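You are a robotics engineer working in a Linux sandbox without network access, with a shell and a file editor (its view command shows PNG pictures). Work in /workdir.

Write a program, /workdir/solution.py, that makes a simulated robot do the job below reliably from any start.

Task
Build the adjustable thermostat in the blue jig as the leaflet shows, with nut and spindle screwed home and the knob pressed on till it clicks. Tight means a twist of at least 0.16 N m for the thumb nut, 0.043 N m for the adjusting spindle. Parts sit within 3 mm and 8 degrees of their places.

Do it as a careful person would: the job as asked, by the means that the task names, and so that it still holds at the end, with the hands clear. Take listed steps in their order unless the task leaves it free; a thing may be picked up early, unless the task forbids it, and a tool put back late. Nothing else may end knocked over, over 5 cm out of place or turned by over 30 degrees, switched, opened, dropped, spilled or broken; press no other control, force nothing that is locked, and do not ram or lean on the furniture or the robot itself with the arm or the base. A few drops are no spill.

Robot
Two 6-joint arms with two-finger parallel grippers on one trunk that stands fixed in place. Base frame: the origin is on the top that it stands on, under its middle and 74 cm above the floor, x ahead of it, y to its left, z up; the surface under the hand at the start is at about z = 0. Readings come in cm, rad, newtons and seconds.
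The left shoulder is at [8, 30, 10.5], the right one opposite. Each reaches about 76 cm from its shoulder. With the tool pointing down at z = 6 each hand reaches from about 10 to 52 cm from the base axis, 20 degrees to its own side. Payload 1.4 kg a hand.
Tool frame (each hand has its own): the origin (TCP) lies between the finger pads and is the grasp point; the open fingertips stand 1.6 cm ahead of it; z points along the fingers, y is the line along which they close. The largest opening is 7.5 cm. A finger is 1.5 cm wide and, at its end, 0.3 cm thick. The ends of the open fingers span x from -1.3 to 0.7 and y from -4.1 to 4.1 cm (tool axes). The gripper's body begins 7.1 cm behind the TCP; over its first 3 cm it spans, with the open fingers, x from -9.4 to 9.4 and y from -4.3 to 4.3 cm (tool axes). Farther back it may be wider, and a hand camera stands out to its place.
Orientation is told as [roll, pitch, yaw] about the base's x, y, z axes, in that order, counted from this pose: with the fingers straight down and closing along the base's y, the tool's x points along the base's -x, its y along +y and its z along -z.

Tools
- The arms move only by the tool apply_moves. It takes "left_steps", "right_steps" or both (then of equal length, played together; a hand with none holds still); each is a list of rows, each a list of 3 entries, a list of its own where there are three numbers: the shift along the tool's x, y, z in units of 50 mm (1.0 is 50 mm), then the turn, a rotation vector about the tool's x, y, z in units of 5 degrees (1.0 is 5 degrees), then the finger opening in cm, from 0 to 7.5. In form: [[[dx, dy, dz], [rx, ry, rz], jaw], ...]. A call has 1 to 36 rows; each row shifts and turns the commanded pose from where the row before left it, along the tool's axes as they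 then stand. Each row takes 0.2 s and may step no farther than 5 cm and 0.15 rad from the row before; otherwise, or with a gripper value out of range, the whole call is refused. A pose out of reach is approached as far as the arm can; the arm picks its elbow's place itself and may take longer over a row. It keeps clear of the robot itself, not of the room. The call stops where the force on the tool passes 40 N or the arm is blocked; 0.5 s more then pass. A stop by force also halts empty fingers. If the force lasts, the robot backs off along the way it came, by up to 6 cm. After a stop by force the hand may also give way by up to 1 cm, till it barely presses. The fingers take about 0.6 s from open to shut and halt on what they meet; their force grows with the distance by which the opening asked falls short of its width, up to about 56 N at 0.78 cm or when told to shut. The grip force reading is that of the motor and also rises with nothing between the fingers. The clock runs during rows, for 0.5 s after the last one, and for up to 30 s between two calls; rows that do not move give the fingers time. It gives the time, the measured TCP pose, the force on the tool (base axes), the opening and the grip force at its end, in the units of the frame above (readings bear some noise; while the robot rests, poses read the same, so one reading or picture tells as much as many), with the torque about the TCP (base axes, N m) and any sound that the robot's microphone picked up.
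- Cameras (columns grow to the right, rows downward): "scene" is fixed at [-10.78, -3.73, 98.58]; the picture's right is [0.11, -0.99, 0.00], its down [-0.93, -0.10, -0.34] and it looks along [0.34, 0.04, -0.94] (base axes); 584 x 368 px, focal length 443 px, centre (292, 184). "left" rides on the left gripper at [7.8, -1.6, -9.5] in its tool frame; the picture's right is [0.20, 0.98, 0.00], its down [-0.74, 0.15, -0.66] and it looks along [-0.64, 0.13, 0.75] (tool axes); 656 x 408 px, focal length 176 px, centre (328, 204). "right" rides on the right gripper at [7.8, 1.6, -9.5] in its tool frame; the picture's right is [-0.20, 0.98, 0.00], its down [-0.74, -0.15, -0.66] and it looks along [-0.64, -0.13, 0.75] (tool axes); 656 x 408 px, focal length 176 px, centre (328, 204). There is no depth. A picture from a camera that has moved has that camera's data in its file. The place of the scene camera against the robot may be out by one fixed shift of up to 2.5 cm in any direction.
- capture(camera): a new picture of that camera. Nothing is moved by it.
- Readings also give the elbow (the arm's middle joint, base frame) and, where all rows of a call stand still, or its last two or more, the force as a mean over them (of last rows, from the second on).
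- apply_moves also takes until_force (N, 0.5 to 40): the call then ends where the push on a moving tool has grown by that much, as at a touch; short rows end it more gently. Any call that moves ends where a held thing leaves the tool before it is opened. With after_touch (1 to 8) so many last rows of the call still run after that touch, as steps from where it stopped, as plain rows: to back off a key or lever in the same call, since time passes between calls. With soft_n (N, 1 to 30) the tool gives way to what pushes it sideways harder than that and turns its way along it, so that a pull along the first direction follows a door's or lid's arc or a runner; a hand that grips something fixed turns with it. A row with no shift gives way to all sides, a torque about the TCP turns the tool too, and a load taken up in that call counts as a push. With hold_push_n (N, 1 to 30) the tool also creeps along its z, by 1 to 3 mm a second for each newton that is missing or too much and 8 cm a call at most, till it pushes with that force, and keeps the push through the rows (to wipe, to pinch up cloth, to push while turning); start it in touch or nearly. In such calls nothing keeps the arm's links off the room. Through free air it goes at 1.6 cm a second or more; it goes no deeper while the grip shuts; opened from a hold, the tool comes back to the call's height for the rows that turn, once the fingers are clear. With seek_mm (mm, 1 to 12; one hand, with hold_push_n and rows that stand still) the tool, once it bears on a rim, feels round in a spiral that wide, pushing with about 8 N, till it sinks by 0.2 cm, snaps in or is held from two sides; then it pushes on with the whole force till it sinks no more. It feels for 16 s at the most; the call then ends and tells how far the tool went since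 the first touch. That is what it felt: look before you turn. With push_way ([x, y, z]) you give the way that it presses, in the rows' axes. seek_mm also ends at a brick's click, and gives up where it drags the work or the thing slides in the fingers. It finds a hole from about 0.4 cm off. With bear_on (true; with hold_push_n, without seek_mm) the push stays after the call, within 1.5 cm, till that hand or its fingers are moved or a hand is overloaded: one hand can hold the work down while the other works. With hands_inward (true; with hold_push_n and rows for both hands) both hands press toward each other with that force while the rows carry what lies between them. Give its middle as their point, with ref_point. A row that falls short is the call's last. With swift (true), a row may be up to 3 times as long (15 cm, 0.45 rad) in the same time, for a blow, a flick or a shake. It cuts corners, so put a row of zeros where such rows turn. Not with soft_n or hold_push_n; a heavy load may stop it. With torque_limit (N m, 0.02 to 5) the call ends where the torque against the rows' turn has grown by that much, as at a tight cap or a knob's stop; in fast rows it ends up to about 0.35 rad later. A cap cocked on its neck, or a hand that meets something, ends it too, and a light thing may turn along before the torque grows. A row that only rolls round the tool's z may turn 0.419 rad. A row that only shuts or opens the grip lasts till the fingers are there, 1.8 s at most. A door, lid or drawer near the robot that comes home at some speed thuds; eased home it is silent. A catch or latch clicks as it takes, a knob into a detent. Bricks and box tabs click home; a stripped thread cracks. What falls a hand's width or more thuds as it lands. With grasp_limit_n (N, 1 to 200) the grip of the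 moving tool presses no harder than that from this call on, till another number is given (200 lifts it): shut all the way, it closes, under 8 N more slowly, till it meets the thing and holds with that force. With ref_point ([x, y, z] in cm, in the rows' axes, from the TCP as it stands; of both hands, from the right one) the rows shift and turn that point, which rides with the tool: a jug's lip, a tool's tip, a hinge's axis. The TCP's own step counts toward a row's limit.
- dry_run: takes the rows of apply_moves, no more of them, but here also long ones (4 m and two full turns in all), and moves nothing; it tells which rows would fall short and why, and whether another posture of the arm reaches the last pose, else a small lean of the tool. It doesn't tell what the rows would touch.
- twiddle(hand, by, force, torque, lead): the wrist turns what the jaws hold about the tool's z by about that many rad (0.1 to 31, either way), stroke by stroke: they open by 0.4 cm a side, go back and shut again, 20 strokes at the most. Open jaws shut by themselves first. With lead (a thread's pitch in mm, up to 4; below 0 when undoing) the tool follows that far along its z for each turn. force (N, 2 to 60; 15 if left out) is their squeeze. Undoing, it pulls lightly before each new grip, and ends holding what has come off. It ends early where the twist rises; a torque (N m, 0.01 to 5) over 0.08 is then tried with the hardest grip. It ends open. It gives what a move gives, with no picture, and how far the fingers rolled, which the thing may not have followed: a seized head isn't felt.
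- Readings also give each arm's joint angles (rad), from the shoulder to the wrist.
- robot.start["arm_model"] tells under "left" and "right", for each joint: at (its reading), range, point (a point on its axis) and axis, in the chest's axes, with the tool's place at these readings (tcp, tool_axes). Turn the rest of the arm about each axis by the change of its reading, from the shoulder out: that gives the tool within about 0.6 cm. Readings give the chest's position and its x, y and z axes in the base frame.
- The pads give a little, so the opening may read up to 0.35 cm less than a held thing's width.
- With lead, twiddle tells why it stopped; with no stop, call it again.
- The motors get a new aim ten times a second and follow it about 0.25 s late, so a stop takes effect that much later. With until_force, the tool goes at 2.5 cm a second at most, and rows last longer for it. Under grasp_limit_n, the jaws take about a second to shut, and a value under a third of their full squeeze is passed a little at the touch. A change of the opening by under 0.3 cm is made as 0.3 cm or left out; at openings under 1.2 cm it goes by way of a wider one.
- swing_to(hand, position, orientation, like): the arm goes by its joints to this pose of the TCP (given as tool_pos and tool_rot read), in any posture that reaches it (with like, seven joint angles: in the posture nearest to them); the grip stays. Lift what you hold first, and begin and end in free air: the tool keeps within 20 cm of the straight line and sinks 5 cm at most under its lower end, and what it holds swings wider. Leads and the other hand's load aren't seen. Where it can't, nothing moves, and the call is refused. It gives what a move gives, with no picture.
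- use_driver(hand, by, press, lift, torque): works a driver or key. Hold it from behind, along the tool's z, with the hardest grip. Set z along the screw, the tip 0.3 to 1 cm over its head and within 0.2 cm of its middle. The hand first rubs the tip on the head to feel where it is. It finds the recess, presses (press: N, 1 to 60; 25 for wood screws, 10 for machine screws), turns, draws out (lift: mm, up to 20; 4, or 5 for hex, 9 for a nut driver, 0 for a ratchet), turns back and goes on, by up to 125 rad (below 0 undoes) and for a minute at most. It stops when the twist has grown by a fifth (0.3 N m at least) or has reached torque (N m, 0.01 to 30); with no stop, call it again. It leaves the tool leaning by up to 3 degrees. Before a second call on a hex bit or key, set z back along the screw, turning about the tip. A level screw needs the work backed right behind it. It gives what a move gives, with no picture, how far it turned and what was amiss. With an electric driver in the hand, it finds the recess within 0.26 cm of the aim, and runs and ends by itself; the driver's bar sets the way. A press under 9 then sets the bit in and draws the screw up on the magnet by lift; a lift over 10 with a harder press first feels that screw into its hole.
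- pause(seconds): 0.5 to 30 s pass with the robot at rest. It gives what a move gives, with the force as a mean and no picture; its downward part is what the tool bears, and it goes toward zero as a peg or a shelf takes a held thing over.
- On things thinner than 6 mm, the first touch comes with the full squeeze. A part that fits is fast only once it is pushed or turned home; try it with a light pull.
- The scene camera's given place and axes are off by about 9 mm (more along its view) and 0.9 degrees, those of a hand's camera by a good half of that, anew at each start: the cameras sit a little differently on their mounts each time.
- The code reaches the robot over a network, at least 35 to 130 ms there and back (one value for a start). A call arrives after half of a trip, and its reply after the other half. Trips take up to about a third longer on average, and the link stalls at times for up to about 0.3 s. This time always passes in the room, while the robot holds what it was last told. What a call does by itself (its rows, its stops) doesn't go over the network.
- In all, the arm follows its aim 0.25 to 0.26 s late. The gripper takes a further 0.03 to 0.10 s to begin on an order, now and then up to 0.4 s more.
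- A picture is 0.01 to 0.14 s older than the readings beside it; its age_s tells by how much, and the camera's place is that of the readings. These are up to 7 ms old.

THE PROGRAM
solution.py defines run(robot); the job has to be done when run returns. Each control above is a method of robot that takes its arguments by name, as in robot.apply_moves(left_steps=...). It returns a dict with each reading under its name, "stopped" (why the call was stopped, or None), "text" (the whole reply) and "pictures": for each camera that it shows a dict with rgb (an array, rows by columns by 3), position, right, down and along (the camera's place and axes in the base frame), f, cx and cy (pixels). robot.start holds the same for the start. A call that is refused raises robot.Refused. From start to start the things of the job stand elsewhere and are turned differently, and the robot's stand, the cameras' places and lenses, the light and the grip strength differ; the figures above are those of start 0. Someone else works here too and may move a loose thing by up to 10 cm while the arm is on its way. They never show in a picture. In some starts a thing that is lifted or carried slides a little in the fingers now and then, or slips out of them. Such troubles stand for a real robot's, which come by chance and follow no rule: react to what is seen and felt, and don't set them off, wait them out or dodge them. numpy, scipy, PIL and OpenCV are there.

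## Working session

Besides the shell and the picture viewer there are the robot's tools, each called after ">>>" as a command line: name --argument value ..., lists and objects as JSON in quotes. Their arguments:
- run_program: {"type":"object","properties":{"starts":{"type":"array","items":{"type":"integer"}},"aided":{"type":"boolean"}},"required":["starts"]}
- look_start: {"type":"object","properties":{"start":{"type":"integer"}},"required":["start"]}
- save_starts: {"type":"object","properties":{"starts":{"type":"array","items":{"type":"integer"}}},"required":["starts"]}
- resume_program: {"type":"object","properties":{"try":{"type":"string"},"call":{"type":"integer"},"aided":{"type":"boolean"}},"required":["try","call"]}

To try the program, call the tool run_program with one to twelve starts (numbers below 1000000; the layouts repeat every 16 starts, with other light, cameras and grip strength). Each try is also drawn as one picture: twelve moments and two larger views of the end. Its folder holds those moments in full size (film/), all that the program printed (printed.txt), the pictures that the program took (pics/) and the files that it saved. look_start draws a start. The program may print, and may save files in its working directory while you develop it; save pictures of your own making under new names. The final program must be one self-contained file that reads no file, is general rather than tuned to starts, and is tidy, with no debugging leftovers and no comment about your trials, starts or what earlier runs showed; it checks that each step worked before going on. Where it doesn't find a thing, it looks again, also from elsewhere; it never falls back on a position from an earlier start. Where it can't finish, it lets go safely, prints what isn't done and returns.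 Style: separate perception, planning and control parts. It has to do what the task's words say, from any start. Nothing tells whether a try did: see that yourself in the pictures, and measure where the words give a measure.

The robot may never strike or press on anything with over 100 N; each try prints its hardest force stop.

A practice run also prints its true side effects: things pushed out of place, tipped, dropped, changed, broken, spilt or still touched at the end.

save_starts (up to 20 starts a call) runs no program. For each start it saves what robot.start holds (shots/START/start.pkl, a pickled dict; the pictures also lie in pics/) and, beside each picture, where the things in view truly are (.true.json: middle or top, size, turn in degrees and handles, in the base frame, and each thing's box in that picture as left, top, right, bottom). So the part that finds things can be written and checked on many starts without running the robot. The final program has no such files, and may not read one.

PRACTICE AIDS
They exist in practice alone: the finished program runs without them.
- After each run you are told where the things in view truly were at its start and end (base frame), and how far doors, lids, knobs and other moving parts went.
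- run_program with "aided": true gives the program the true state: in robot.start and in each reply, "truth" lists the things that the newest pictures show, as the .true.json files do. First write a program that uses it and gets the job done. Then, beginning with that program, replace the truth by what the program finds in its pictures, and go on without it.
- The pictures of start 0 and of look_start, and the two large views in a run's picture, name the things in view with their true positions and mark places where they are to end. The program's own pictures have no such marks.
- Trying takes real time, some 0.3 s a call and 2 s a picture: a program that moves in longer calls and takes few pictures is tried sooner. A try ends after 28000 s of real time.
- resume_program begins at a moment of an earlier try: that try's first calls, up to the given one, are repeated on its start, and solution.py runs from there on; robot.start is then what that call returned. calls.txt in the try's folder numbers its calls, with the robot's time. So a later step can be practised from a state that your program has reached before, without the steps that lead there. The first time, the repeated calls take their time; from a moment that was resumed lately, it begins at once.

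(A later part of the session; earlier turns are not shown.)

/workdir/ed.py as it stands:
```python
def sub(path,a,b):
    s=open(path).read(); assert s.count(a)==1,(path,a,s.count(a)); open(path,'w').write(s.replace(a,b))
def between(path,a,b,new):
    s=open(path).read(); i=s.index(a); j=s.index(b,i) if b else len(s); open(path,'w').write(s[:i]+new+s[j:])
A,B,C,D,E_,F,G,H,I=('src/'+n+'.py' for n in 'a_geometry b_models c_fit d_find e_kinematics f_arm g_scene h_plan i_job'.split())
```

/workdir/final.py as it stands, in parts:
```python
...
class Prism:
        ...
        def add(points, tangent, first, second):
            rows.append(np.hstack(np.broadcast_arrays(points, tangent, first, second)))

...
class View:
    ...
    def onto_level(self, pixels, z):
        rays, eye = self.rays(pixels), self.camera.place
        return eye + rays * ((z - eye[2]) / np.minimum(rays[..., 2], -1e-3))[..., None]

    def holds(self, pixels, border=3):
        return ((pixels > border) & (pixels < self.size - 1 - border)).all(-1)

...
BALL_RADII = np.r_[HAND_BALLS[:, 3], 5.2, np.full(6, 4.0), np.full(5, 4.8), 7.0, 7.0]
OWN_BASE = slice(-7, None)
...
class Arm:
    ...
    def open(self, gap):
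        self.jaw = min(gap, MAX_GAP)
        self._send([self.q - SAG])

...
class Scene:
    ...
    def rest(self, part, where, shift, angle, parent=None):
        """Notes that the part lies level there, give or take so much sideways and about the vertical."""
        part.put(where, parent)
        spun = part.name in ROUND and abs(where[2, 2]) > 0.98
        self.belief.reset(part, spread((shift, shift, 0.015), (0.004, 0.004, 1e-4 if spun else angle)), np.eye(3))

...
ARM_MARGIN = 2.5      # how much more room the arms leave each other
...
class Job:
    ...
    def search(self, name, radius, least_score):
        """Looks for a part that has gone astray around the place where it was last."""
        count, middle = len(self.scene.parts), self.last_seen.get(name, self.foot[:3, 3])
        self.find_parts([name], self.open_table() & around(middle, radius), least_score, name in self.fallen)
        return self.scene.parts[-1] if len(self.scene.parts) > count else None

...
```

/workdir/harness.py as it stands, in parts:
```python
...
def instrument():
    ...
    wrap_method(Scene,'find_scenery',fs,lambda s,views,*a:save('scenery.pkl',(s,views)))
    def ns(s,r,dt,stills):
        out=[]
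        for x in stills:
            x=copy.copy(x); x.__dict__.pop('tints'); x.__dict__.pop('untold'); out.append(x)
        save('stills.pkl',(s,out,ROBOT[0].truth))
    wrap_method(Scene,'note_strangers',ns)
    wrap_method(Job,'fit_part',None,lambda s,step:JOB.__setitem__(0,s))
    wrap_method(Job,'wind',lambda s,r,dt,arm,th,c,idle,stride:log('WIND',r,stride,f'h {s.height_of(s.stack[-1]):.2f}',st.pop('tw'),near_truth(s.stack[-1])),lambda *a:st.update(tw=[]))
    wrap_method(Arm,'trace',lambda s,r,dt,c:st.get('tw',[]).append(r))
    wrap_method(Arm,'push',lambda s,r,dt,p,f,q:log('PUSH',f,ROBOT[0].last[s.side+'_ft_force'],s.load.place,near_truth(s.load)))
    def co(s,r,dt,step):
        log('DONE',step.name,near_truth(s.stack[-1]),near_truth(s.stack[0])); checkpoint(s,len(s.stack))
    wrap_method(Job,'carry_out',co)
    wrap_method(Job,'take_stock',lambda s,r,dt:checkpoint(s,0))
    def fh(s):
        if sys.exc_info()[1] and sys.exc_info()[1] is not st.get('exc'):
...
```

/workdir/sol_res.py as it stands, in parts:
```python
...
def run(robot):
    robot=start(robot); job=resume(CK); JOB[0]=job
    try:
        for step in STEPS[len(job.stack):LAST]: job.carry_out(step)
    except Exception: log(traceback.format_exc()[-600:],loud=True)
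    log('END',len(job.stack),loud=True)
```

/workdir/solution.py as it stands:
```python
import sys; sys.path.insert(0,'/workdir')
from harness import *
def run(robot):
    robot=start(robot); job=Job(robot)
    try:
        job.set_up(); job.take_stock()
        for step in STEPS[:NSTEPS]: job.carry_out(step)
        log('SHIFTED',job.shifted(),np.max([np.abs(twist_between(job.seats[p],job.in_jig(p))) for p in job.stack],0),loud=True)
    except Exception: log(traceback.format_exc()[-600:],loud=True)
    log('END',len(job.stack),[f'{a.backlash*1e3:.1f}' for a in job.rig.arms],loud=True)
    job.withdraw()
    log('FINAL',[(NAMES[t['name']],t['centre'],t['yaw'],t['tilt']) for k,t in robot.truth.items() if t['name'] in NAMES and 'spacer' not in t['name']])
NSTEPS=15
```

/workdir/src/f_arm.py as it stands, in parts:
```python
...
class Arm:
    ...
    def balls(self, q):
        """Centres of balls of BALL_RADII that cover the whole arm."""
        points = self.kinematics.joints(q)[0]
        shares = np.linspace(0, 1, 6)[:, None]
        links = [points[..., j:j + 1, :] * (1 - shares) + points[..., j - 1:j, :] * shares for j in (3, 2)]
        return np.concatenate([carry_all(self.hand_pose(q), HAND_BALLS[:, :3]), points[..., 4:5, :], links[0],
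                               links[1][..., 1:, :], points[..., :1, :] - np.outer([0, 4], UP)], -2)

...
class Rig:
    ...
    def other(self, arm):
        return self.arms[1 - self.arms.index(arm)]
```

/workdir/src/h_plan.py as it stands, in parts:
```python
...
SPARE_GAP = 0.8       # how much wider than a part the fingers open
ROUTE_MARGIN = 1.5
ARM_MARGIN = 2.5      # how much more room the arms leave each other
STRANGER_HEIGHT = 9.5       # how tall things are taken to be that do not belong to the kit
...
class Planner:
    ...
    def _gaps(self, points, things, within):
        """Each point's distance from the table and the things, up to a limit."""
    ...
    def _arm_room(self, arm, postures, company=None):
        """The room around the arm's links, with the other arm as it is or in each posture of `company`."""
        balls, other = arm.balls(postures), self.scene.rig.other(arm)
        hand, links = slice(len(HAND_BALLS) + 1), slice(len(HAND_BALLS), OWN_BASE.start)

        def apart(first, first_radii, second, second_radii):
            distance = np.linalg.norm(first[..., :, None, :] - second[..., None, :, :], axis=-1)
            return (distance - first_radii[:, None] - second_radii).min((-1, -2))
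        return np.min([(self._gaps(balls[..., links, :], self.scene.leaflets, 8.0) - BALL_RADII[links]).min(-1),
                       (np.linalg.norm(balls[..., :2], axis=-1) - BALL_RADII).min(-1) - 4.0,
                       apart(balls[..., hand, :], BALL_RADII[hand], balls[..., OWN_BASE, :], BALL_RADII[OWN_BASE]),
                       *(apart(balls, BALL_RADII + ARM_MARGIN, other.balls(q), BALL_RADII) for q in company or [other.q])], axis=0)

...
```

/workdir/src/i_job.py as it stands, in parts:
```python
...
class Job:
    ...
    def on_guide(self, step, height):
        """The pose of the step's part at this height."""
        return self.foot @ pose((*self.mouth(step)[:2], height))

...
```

```bash
cd /workdir; sed -i 's/lambda s,r,dt,arm,th,c,idle,stride/lambda s,r,dt,arm,th,c,stride/' harness.py; cat build.py; python3 build.py final.py; wc final.py; sed -n 1,330p final.py
```

```text
"""Joins src/*.py into one file."""
import glob,re,sys
out=[]
for f in sorted(glob.glob('/workdir/src/[a-i]_*.py')):
    t=open(f).read()
    t=re.sub(r'^from [a-i]_\w+ import \*\n','',t,flags=re.M)
    out.append(t.strip('\n'))
open(sys.argv[1] if len(sys.argv)>1 else '/workdir/final.py','w').write('\n\n\n'.join(out)+'\n')
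  2709  16745 143591 final.py
"""Builds the adjustable thermostat in the blue jig.

Lengths are in cm, angles in rad, forces in N.  The file has four parts:
geometry (poses and solid models), perception (finding and measuring things in
pictures), control (moving the soft arms exactly) and planning (what to do).
"""
import collections
import contextlib
import copy
import functools
import itertools

import cv2
import numpy as np
from scipy.optimize import linprog
from scipy.spatial import cKDTree
from scipy.spatial.transform import Rotation
from scipy.special import ndtr

# =============================================================================
# Geometry: poses
# =============================================================================

UP = np.array([0.0, 0.0, 1.0])
TOOL_DOWN = np.diag([-1.0, 1.0, -1.0])


def unit(v):
    v = np.asarray(v, float)
    return v / np.maximum(np.linalg.norm(v, axis=-1, keepdims=True), 1e-12)


def turn(vector):
    """Rotation matrix of a rotation vector."""
    return cv2.Rodrigues(np.asarray(vector, float))[0]


def turn_of(matrix):
    """Rotation vector of a rotation matrix."""
    return Rotation.from_matrix(matrix).as_rotvec()


def pose(place=(0, 0, 0), rotation=None):
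    """4x4 pose from a place and a rotation matrix, rotation vector or yaw."""
    result = np.eye(4)
    result[:3, 3] = place
    if rotation is not None:
        rotation = np.asarray(rotation, float)
        if rotation.ndim == 0:
            rotation = rotation * UP
        result[:3, :3] = rotation if rotation.ndim == 2 else turn(rotation)
    return result


def inverse(t):
    return pose(-t[:3, :3].T @ t[:3, 3], t[:3, :3].T)


def carry(t, points):
    return np.asarray(points, float) @ t[:3, :3].T + t[:3, 3]


def carry_all(poses, points):
    return points @ np.swapaxes(poses[..., :3, :3], -1, -2) + poses[..., None, :3, 3]


def twist_between(a, b):
    """Shift and turn, in the axes of a, that lead from pose a to pose b."""
    step = inverse(a) @ b
    return np.r_[step[:3, 3], turn_of(step[:3, :3])]


def twist_rates(t):
    """The twist of a frame that rides at this pose on another, for each unit of the other's twist."""
    rates = np.eye(6)
    rates[:3, 3:] = np.cross(np.eye(3), t[:3, 3]).T
    return np.kron(np.eye(2), t[:3, :3].T) @ rates


def yaw_of(t):
    return np.arctan2(t[1, 0], t[0, 0])


def tilt_of(t):
    return np.arccos(np.clip(t[2, 2], -1, 1))


def wrap(angle, period=2 * np.pi):
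    return (angle + period / 2) % period - period / 2


# =============================================================================
# Geometry: solid models
# =============================================================================

class Prism:
    """A convex piece along z, with holes that reach down from its top."""
    SIDES = 16

    def __init__(self, low, high, paint=None, holes=(), corners=None, centre=None, radii=None):
        self.low, self.high, self.paint, self.holes = low, high, paint, holes
        self.corners = None if corners is None else np.array(corners, float)
        self.centre = None if centre is None else np.array(centre, float)
        self.radii = radii

    def slope(self):
        return (self.radii[0] - self.radii[1]) / (self.high - self.low)

    def planes(self, as_hole=False):
        """Rows (normal, offset) with normal . p <= offset inside."""
        rows = [[0, 0, 1, self.high], [0, 0, -1, -self.low]]
        if self.corners is not None:
            for a, b in zip(self.corners, np.roll(self.corners, -1, 0)):
                normal = unit([b[1] - a[1], a[0] - b[0]])
                rows.append([*normal, 0, normal @ a])
            return np.array(rows)
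        shrink = 1.0 if as_hole else np.cos(np.pi / self.SIDES)
        for angle in np.arange(self.SIDES) * 2 * np.pi / self.SIDES:
            normal = np.array([np.cos(angle), np.sin(angle)])
            slope = self.slope() * shrink
            rows.append([*normal, slope, normal @ self.centre + self.radii[0] * shrink + slope * self.low])
        return np.array(rows)

    def edges(self, step, as_hole=False):
        """Rows (point, tangent, normal of one face, normal of the other)."""
        rows = []
        side = -1.0 if as_hole else 1.0

        def shares(length):
            count = max(2, int(length / step + 0.637))
            return (np.arange(count) + 0.5) / count

        def add(points, tangent, first, second):
            rows.append(np.hstack(np.broadcast_arrays(points, tangent, first, second)))

        for level, (z, cap) in enumerate(((self.low, -UP), (self.high, UP))):
            if self.corners is None:
                angle = 2 * np.pi * shares(2 * np.pi * self.radii[level])
                out = np.c_[np.cos(angle), np.sin(angle), 0 * angle]
                add(np.r_[self.centre, z] + self.radii[level] * out, np.cross(UP, out), cap,
                    side * unit(out + self.slope() * UP))
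                continue
            for a, b in zip(self.corners, np.roll(self.corners, -1, 0)):
                along = np.r_[b - a, 0]
                add(np.r_[a, z] + shares(np.linalg.norm(along))[:, None] * along, unit(along), cap,
                    side * np.cross(unit(along), UP))
        if self.corners is not None:
            normals = side * self.planes()[2:, :3]
            height = self.high - self.low
            for i, corner in enumerate(self.corners):
                add(np.r_[corner, self.low] + shares(height)[:, None] * height * UP, UP, normals[i], normals[i - 1])
        return np.vstack(rows)

    def outline(self, eye, step):
        """Points, tangents and normals on the two lines where a round side turns away from the eye."""
        count = max(1, int((self.high - self.low) / step + 0.637))
        share = (np.arange(count) + 0.5) / count
        z = self.low + share * (self.high - self.low)
        radius = self.radii[0] + share * (self.radii[1] - self.radii[0])
        towards = eye[:2] - self.centre
        cosine = (radius[0] - self.slope() * (eye[2] - z[0])) / max(np.linalg.norm(towards), 1e-6)
        if abs(cosine) >= 1:
            return np.zeros((0, 9))
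        rows = []
        for angle in np.arctan2(towards[1], towards[0]) + np.array([1, -1]) * np.arccos(cosine):
            out = np.array([np.cos(angle), np.sin(angle), 0])
            points = np.r_[self.centre, 0] + radius[:, None] * out + z[:, None] * UP
            rows.append(np.hstack(np.broadcast_arrays(points, unit(UP - self.slope() * out),
                                                      unit(out + self.slope() * UP))))
        return np.vstack(rows)


class Hull:
    """A convex piece given by its corners and its faces (lists of corner numbers)."""
    holes, radii = (), None

    def __init__(self, corners, faces, paint=None):
        self.corners, self.faces, self.paint = np.array(corners, float), faces, paint

    def planes(self):
        rows = []
        for face in self.faces:
            points = self.corners[list(face)]
            normal = np.linalg.svd(points - points.mean(0))[2][2]
            normal *= np.sign(normal @ (points.mean(0) - self.corners.mean(0)))
            rows.append([*normal, (points @ normal).min()])
        return np.array(rows)

    def edges(self, step):
        rows, normals = [], self.planes()[:, :3]
        for i, j in itertools.combinations(range(len(self.faces)), 2):
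            shared = sorted(set(self.faces[i]) & set(self.faces[j]))
            if len(shared) == 2:
                a, b = self.corners[shared]
                count = max(2, int(np.linalg.norm(b - a) / step + 0.637))
                points = a + ((np.arange(count) + 0.5) / count)[:, None] * (b - a)
                rows.append(np.hstack(np.broadcast_arrays(points, unit(b - a), normals[i], normals[j])))
        return np.vstack(rows)


def block(x0, x1, y0, y1, low, high, paint=None, holes=()):
    return Prism(low, high, paint, holes, corners=[(x0, y0), (x1, y0), (x1, y1), (x0, y1)])


def square(x, y, half, low, high, paint=None, holes=()):
    return block(x - half, x + half, y - half, y + half, low, high, paint, holes)


def disc(x, y, radius, low, high, paint=None, holes=(), top=None):
    return Prism(low, high, paint, holes, centre=(x, y), radii=(radius, radius if top is None else top))


def taper(x0, x1, half0, half1, low, high, paint=None):
    return Prism(low, high, paint, corners=[(x0, -half0), (x1, -half1), (x1, half1), (x0, half0)])


def ray_span(planes, eye, rays):
    """Where rays from the eye enter and leave a convex piece, in ray lengths."""
    speed = rays @ planes[:, :3].T
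    speed[np.abs(speed) < 1e-9] = 1e-9
    at = (planes[:, 3] - planes[:, :3] @ eye) / speed
    return np.where(speed < 0, at, -np.inf).max(1), np.where(speed > 0, at, np.inf).min(1)


class Shape:
    """A rigid thing made of convex pieces: gives its edges and what rays hit."""

    def __init__(self, pieces, step=0.08):
        self.pieces, self.step = pieces, step
        self.planes = [piece.planes() for piece in pieces]
        self.hole_planes = [[hole.planes(True) for hole in piece.holes] for piece in pieces]
        for holes in itertools.chain(*self.hole_planes):
            holes[:2, 3] += 1e-3
        rows, self.balls = [], []
        for piece in pieces:
            own = piece.edges(step)
            middle = (own[:, :3].min(0) + own[:, :3].max(0)) / 2
            self.balls.append((middle, np.linalg.norm(own[:, :3] - middle, axis=1).max() + step))
            rows.append(np.vstack([own] + [hole.edges(step, True) for hole in piece.holes]))
        self.edges = np.vstack(rows)
        self.edges = self.edges[self._real_edges(self.edges)]
        self.box = np.array([self.edges[:, :3].min(0), self.edges[:, :3].max(0)])
        self.middle = self.box.mean(0)
        self.radius = np.linalg.norm(self.edges[:, :3] - self.middle, axis=1).max()

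    def contains(self, points, margin=0.0):
        def within(planes, slack):
            return (points @ planes[:, :3].T <= planes[:, 3] + slack).all(1)
        result = np.zeros(len(points), bool)
        for planes, holes in zip(self.planes, self.hole_planes):
            inside = within(planes, margin)
            for hole in holes:
                inside &= ~within(hole, -margin)
            result |= inside
        return result

    def _real_edges(self, rows):
        """Drops the edges along which two pieces join flush."""
        point, first, second = rows[:, :3], rows[:, 6:9], rows[:, 9:12]
        beside_first = self.contains(point + 0.04 * first - 0.04 * second)
        beside_second = self.contains(point - 0.04 * first + 0.04 * second)
        beyond = self.contains(point + 0.04 * first + 0.04 * second)
        return ~(beside_first ^ beside_second) | (beyond & ~(beside_first & beside_second))

    def cast(self, eye, rays):
        """Distance along each unit ray to the first hit (inf: none), and the piece hit."""
        nearest, which = np.full(len(rays), np.inf), np.full(len(rays), -1)
        for number, (middle, radius) in enumerate(self.balls):
            towards = middle - eye
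            near = np.flatnonzero((rays @ towards) ** 2 > towards @ towards - radius ** 2)
            if not len(near):
                continue
            enter, leave = ray_span(self.planes[number], eye, rays[near])
            for hole in self.hole_planes[number]:
                hole_in, hole_out = ray_span(hole, eye, rays[near])
                enter = np.where((hole_in <= enter) & (enter < hole_out), hole_out, enter)
            hit = (enter < leave) & (enter > 0) & (enter < nearest[near])
            nearest[near[hit]], which[near[hit]] = enter[hit], number
        return nearest, which

    def contour(self, eye):
        """Edge samples that face the eye: rows (point, tangent, outward normal), and whether
        each lies on the outline (True) or on a crease between two visible faces."""
        towards = eye - self.edges[:, :3]
        first = (towards * self.edges[:, 6:9]).sum(1) > 0
        second = (towards * self.edges[:, 9:12]).sum(1) > 0
        shown = first | second
        hidden_face = np.where(first[:, None], self.edges[:, 9:12], self.edges[:, 6:9])
        sides = [piece.outline(eye, self.step) for piece in self.pieces if piece.radii is not None]
        rows = np.vstack([np.c_[self.edges[:, :6], hidden_face][shown]] + sides)
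        return rows, np.r_[(first ^ second)[shown], np.ones(len(rows) - shown.sum(), bool)]

    def distance(self, points, within):
        """A lower bound of each point's distance from the solid; holes count as filled."""
        result = np.full(len(points), float(within))
        for planes, (middle, radius) in zip(self.planes, self.balls):
            near = np.flatnonzero(((points - middle) ** 2).sum(1) < (radius + within) ** 2)
            if len(near):
                lengths = np.linalg.norm(planes[:, :3], axis=1)
                result[near] = np.minimum(result[near], ((points[near] @ planes[:, :3].T - planes[:, 3]) / lengths).max(1))
        return result


# =============================================================================
# Geometry: the kit and the hand
# =============================================================================
# The fixtures' x runs to the robot's right, their y away from it.  A part's z
# is its axis in the finished thermostat, and its x points from stud to post.

PLATE = 0.12          # thickness of the three blades
SPACER = 0.62         # height of a ceramic spacer
JIG_FLOOR = 1.9       # height of the pocket's floor
STUD_X, STUD_TOP, PAD_TOP, POST_TOP = -2.1, 4.2, 0.5, 2.76
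CUP_X, CUP_TOP, BUSH_X, BUSH_TOP = 4.1, 0.7, 2.8, 0.7
BOARD_TOP, PEG_SEAT, RAIL_TOP, RACK_FLOOR = 1.6, 2.4, 1.4, 0.48
BOARD_PEGS = ((-4.4, -6.0), (0.0, -6.0), (4.4, -6.0), (-4.4, -1.2), (4.4, -1.2))
SPINDLE_HOLE = (4.4, 3.6)
TIP, TIP_NEAR, TIP_FAR = 1.6, 0.74, -0.37      # the finger's end, in the tool frame


def screws(x, y, z):
    return [disc(side * x, y, 0.345, z, z + 0.04, "screw") for side in (1, -1)]


def peg(x, y, seat, spigot):
    return [disc(x, y, seat, BOARD_TOP, PEG_SEAT, "green"), disc(x, y, spigot, PEG_SEAT, 2.66, "green")]


def blade(paint, hole, arm, tail=None):
    pieces = [square(0, 0, 0.9, 0, PLATE, paint, [square(0, 0, hole, 0, PLATE)]), taper(0.9, *arm, 0, PLATE, paint)]
```

```bash
cd /workdir; cat > lint.py <<'EOF'
import ast,re,sys,builtins
src=open(sys.argv[1]).read(); tree=ast.parse(src)
words=re.findall(r'[A-Za-z_]\w*',src)
from collections import Counter
c=Counter(words)
names=set()
for n in ast.walk(tree):
    if isinstance(n,(ast.FunctionDef,ast.ClassDef)): names.add(n.name)
    if isinstance(n,ast.Name) and isinstance(n.ctx,ast.Store): names.add(n.id)
    if isinstance(n,ast.Attribute) and isinstance(n.ctx,ast.Store): names.add(n.attr)
    if isinstance(n,ast.alias): names.add((n.asname or n.name).split('.')[0])
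    if isinstance(n,ast.arg): names.add(n.arg)
print('once:',sorted(n for n in names if c[n]==1))
loads={n.id for n in ast.walk(tree) if isinstance(n,ast.Name) and isinstance(n.ctx,ast.Load)}
print('undefined:',sorted(loads-names-set(dir(builtins))))
for f in ast.walk(tree):
    if isinstance(f,ast.FunctionDef):
        st={n.id for n in ast.walk(f) if isinstance(n,ast.Name) and isinstance(n.ctx,ast.Store)}|{a.arg for a in f.args.args}
        ld={n.id for n in ast.walk(f) if isinstance(n,ast.Name) and isinstance(n.ctx,ast.Load)}
        u=st-ld-{'_','self'}
        if u: print('unused in',f.name,u)
print('long lines',sum(len(l)>130 for l in src.split('\n')),max(map(len,src.split('\n'))))
for i,l in enumerate(src.split('\n')):
    if re.search(r'\b(start \d|trial|run \d|debug|TODO|print\(|open\(|truth|pickle|earlier)',l) and 'arm.open' not in l: print(i+1,l.strip()[:140])
EOF
python3 lint.py final.py; python3 build.py solution.py; cp solution.py old/solution_040.py
```

```text
once: ['onto_level', 'run']
undefined: ['reason', 'refusal', 'setback']
long lines 4 133
1531 def open(self, gap):
1648 trial = self._fit(views, [part], only=[part])
1649 if trial.evidence(part) > need and trial.match(part, faint=True) > 0.66:
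1650 best, need, fit = self.belief.snapshot(), trial.evidence(part), trial
2496 print(f"Trying again to thread the {step.name} on: {setback}.")
2644 print(f"Setting the pin in anew: {setback}.")
2673 print(f"Trying again to {what}: {setback}.")
2706 print(f"All parts are fitted, but not in place any more: {shifted}." if shifted else "The thermostat is built.")
2708 print(f"Stopped, as {reason}. Not done: {', '.join(step.name for step in steps)}.")
```

```bash
cd /workdir; grep -n "onto_level" -B3 -A8 src/*.py; awk 'length>130{print FILENAME": "FNR": "$0}' src/*.py; grep -n "onto_level" *.py | head
```

```text
src/c_fit.py-167-        flat = (np.asarray(pixels, float) - self.centre) / self.focal
src/c_fit.py-168-        return unit(np.concatenate([flat, np.ones_like(flat[..., :1])], -1)) @ self.camera.world[:3, :3].T
src/c_fit.py-169-
src/c_fit.py:170:    def onto_level(self, pixels, z):
src/c_fit.py-171-        rays, eye = self.rays(pixels), self.camera.place
src/c_fit.py-172-        return eye + rays * ((z - eye[2]) / np.minimum(rays[..., 2], -1e-3))[..., None]
src/c_fit.py-173-
src/c_fit.py-174-    def holds(self, pixels, border=3):
src/c_fit.py-175-        return ((pixels > border) & (pixels < self.size - 1 - border)).all(-1)
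src/c_fit.py-176-
src/c_fit.py-177-    def colours(self, pixels):
src/c_fit.py-178-        """Interpolated colours along rows of pixels."""
src/e_kinematics.py: 78:                        np.sin(elbow), np.cos(q[..., 4] - self.at[4]) - 0.3, ((self.limbs[0] + limbs.sum(-1)).imag - 5) / 20], axis=0)
src/h_plan.py: 156:                        *(apart(balls, BALL_RADII + ARM_MARGIN, other.balls(q), BALL_RADII) for q in company or [other.q])], axis=0)
src/h_plan.py: 323:         legs = [np.linspace(a, b, int(np.abs(b - a) @ [45, 45, 35, 25, 20, 12] / 2.0) + 2) for a, b in zip(stations, stations[1:])]
src/i_job.py: 442:             self.scene.rest(part, self.on_guide(step, thread.home + max(to_go - 0.4 * thread.pitch, -0.05)), 0.03, 0, self.stack[0])
final.py:574:    def onto_level(self, pixels, z):
solution.py:574:    def onto_level(self, pixels, z):
```

```bash
cd /workdir; sed -n 72,80p src/e_kinematics.py; cat > e_tmp.py <<'EOF'
from ed import *
between(C,'    def onto_level(','    def holds(','')
sub(H,'''        return np.min([(self._gaps(balls[..., links, :], self.scene.leaflets, 8.0) - BALL_RADII[links]).min(-1),''','''        between = [apart(balls, BALL_RADII + ARM_MARGIN, other.balls(q), BALL_RADII) for q in company or [other.q]]
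        return np.min([(self._gaps(balls[..., links, :], self.scene.leaflets, 8.0) - BALL_RADII[links]).min(-1),''')
sub(H,'''                       apart(balls[..., hand, :], BALL_RADII[hand], balls[..., OWN_BASE, :], BALL_RADII[OWN_BASE]),
                       *(apart(balls, BALL_RADII + ARM_MARGIN, other.balls(q), BALL_RADII) for q in company or [other.q])], axis=0)''','''                       apart(balls[..., hand, :], BALL_RADII[hand], balls[..., OWN_BASE, :], BALL_RADII[OWN_BASE]),
                       *between], axis=0)''')
sub(H,'''        legs = [np.linspace(a, b, int(np.abs(b - a) @ [45, 45, 35, 25, 20, 12] / 2.0) + 2) for a, b in zip(stations, stations[1:])]
        postures = np.vstack(legs)
''','''        postures = np.vstack([np.linspace(a, b, int(np.abs(b - a) @ LEVERS / 2.0) + 2) for a, b in zip(stations, stations[1:])])
''')
sub(H,'''ROUTE_MARGIN = 1.5
''','''LEVERS = np.array([45, 45, 35, 25, 20, 12])      # how far the hand goes for each rad of each joint, at the most
ROUTE_MARGIN = 1.5
''')
sub(I,'''            self.scene.rest(part, self.on_guide(step, thread.home + max(to_go - 0.4 * thread.pitch, -0.05)), 0.03, 0, self.stack[0])
''','''            to_go = max(to_go - 0.4 * thread.pitch, -0.05)
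            self.scene.rest(part, self.on_guide(step, thread.home + to_go), 0.03, 0, self.stack[0])
''')
sub(E_,'''np.cos(q[..., 4] - self.at[4]) - 0.3, ((self.limbs[0]''','''np.cos(q[..., 4] - self.at[4]) - 0.3,
                       ((self.limbs[0]''')
EOF
./py e_tmp.py; python3 build.py solution.py; python3 lint.py solution.py | head -4; cp solution.py old/solution_040.py; python3 -c "import solution"
```

```text
    def margin(self, q):
        """How far postures stay from the joints' limits and from where the arm loses a freedom (negative: too near)."""
        limbs = np.exp(1j * np.cumsum((q - self.at)[..., 1:4], -1)) * self.limbs[1:]
        elbow = np.angle(limbs[..., 1] / limbs[..., 0])
        return np.min([(q - self.range[:, 0]).min(-1), (self.range[:, 1] - q).min(-1), 0.93 - np.abs(np.cos(elbow)),
                       np.sin(elbow), np.cos(q[..., 4] - self.at[4]) - 0.3, ((self.limbs[0] + limbs.sum(-1)).imag - 5) / 20], axis=0)
once: ['run']
undefined: ['reason', 'refusal', 'setback']
long lines 0 130
1528 def open(self, gap):
```

```bash
cd /workdir; grep "CHECKPOINT 1[01] " runs/039_start58/log.txt; sed -i 's/JOB\[0\]=job$/JOB[0]=job; job.__dict__.setdefault("twists",collections.defaultdict(list))/' sol_res.py; cat sol_res.py; (cat sol_res.py; echo "CK='/workdir/runs/039_start58/ck_11.pkl'; LAST=13") > solution.py
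```

```text
[2709 1596s] CHECKPOINT 10 call 2709
[3033 1861s] CHECKPOINT 11 call 3033
import sys; sys.path.insert(0,'/workdir')
from harness import *
def run(robot):
    robot=start(robot); job=resume(CK); JOB[0]=job; job.__dict__.setdefault("twists",collections.defaultdict(list))
    try:
        for step in STEPS[len(job.stack):LAST]: job.carry_out(step)
    except Exception: log(traceback.format_exc()[-600:],loud=True)
    log('END',len(job.stack),loud=True)
```

>>> resume_program --try "039_start58" --call 3033 --aided true

```text
start 58: the program ran to its end; ended at 2516 s after 476 calls; force stops 0; side effects: none; picture: runs/040_start58/film.png
truly, at the start (base frame, cm): thermostat bracket middle [19.0, -8.1, 2.1], turned 37.0 degrees; bimetal strip middle [25.4, 20.8, 1.8], turned -90.0 degrees; ceramic push pin middle [32.1, 8.8, 0.7], turned 169.0 degrees; square ceramic tube middle [45.7, -11.3, 1.0], turned 134.0 degrees; ceramic spacer middle [25.5, -14.6, 2.7], turned -90.0 degrees; copper contact blade middle [28.8, 20.9, 1.6], turned -91.0 degrees; ceramic spacer middle [35.0, -19.3, 1.9], turned -84.0 degrees; brass contact blade middle [33.5, 21.1, 1.4], turned -94.0 degrees; ceramic spacer middle [25.5, -19.0, 2.7], turned -89.0 degrees; steel bridge middle [38.3, 21.5, 1.8], turned -99.0 degrees; washer middle [31.4, -15.5, 1.7], turned -96.0 degrees; red stop ring middle [30.3, -23.4, 2.6], turned -90.0 degrees; thumb nut middle [35.4, 12.8, 0.6], turned 50.0 degrees; adjusting spindle middle [46.5, 5.2, 0.9], turned -80.0 degrees; black knob middle [36.0, -7.5, 0.9], turned 116.0 degrees; stiff-lead thermostat middle [37.6, -41.2, 4.7], turned -84.0 degrees
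truly, at the end (base frame, cm): thermostat bracket middle [27.5, 1.0, 4.0], turned -91.0 degrees; bimetal strip middle [27.5, 1.3, 2.8], turned -90.0 degrees; ceramic spacer middle [27.5, 3.2, 3.6], turned -45.0 degrees; copper contact blade middle [27.5, 2.9, 3.3], turned -90.0 degrees; ceramic spacer middle [27.5, 3.1, 4.3], turned 16.0 degrees; brass contact blade middle [27.5, 2.4, 3.8], turned -90.0 degrees; ceramic spacer middle [27.5, 3.1, 2.8], turned 68.0 degrees; steel bridge middle [27.5, 0.7, 5.0], turned -91.0 degrees; red stop ring middle [30.3, -23.4, 2.6], turned -90.0 degrees; thumb nut middle [27.5, 3.1, 5.6], turned -92.0 degrees; adjusting spindle middle [27.5, 0.4, 6.6], turned 52.0 degrees; black knob middle [36.0, -7.5, 0.9], turned 116.0 degrees; stiff-lead thermostat middle [37.6, -47.3, 4.7], turned -103.0 degrees; thermostat leaflet middle [61.0, -7.8, 13.3], turned -96.0 degrees; stiff-lead thermostat middle [31.4, -47.4, 4.7], turned -97.0 degrees; stiff-lead thermostat middle [25.2, -47.5, 4.7], turned -78.0 degrees
[3509 3149s] END 13
```

```bash
cd /workdir; grep "WIND\|RECOVER\|HOOK\|DONE" runs/040_start58/log.txt | cut -c1-170; cp old/solution_040.py solution.py
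```

```text
[3141 1535s] WIND False 8 h 3.59 [0.04, 0.09] T[27.5, 3.1, 6.0] 91/0 z[5.4, 6.6]
[3152 1671s] WIND False 8 h 3.57 [0.06, 0.09] T[27.5, 3.1, 6.0] -135/0 z[5.4, 6.6]
[3163 1799s] WIND False 8 h 3.52 [0.04, 0.07] T[27.5, 3.1, 5.9] -1/0 z[5.3, 6.5]
[3174 1902s] WIND False 8 h 3.47 [0.1, 0.04] T[27.5, 3.2, 5.9] 136/0 z[5.3, 6.5]
[3186 1985s] WIND False 8 h 3.41 [0.07, 0.04] T[27.5, 3.2, 5.8] -89/0 z[5.2, 6.4]
[3200 2085s] WIND False 4 h 3.37 [0.03, 0.05, 0.04, 0.07] T[27.5, 3.2, 5.8] 45/0 z[5.2, 6.4]
[3212 2182s] WIND False 4 h 3.32 [0.06, 0.05, 0.08, 0.07] T[27.5, 3.1, 5.7] -178/0 z[5.1, 6.3]
[3226 2263s] WIND False 4 h 3.26 [0.02, 0.08, 0.03, 0.03] T[27.5, 3.1, 5.7] -44/0 z[5.1, 6.3]
[3243 2375s] WIND False 2 h 3.21 [0.07, 0.07, 0.03, 0.05, 0.02, 0.08, 0.09, 0.03] T[27.5, 3.1, 5.6] 90/0 z[5.0, 6.2]
[3261 2468s] WIND True 2 h 3.15 [0.04, 0.05, 0.07, 0.06, 0.18, 0.2, 0.3, 0.35] T[27.5, 3.1, 5.6] -91/0 z[5.0, 6.2]
[3267 2481s] DONE nut T[27.5, 3.1, 5.6] -92/0 z[5.0, 6.2] T[27.5, 1.0, 4.0] -91/0 z[1.9, 6.1]
[3372 2598s] WIND False 8 h 3.10 [0.05, 0.07] T[27.5, 0.4, 7.1] -160/0 z[4.8, 9.5]
[3383 2647s] WIND False 8 h 3.01 [0.06, 0.01] T[27.5, 0.4, 7.1] -17/0 z[4.7, 9.4]
[3394 2697s] WIND False 8 h 2.96 [0.02, 0.04] T[27.5, 0.4, 7.0] 125/0 z[4.7, 9.4]
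[3405 2744s] WIND False 8 h 2.89 [0.02, 0.07] T[27.5, 0.4, 7.0] -90/0 z[4.6, 9.3]
[3416 2792s] WIND False 8 h 2.83 [0.04, 0.05] T[27.5, 0.4, 6.9] 56/0 z[4.6, 9.3]
[3429 2845s] WIND False 4 h 2.77 [0.05, 0.03, 0.02, 0.0] T[27.5, 0.4, 6.8] -160/0 z[4.5, 9.2]
[3443 2900s] WIND False 4 h 2.71 [0.05, 0.02, 0.06, 0.05] T[27.5, 0.4, 6.8] -15/0 z[4.4, 9.1]
[3456 2957s] WIND False 4 h 2.65 [0.02, 0.05, 0.03, 0.01] T[27.5, 0.4, 6.7] 127/0 z[4.4, 9.1]
[3473 3031s] WIND False 2 h 2.60 [0.02, 0.06, 0.01, 0.07, 0.0, 0.04, 0.04, 0.02] T[27.5, 0.4, 6.7] -87/0 z[4.3, 9.0]
[3490 3105s] WIND False 2 h 2.55 [0.02, 0.04, 0.07, -0.01, 0.0, 0.05, 0.01, 0.11] T[27.5, 0.4, 6.6] 61/0 z[4.3, 9.0]
[3502 3137s] WIND True 2 h 2.49 [0.17, 0.11, 0.25] T[27.5, 0.4, 6.6] 52/0 z[4.3, 9.0]
[3509 3149s] DONE spindle T[27.5, 0.4, 6.6] 52/0 z[4.3, 9.0] T[27.5, 1.0, 4.0] -91/0 z[1.9, 6.1]
```

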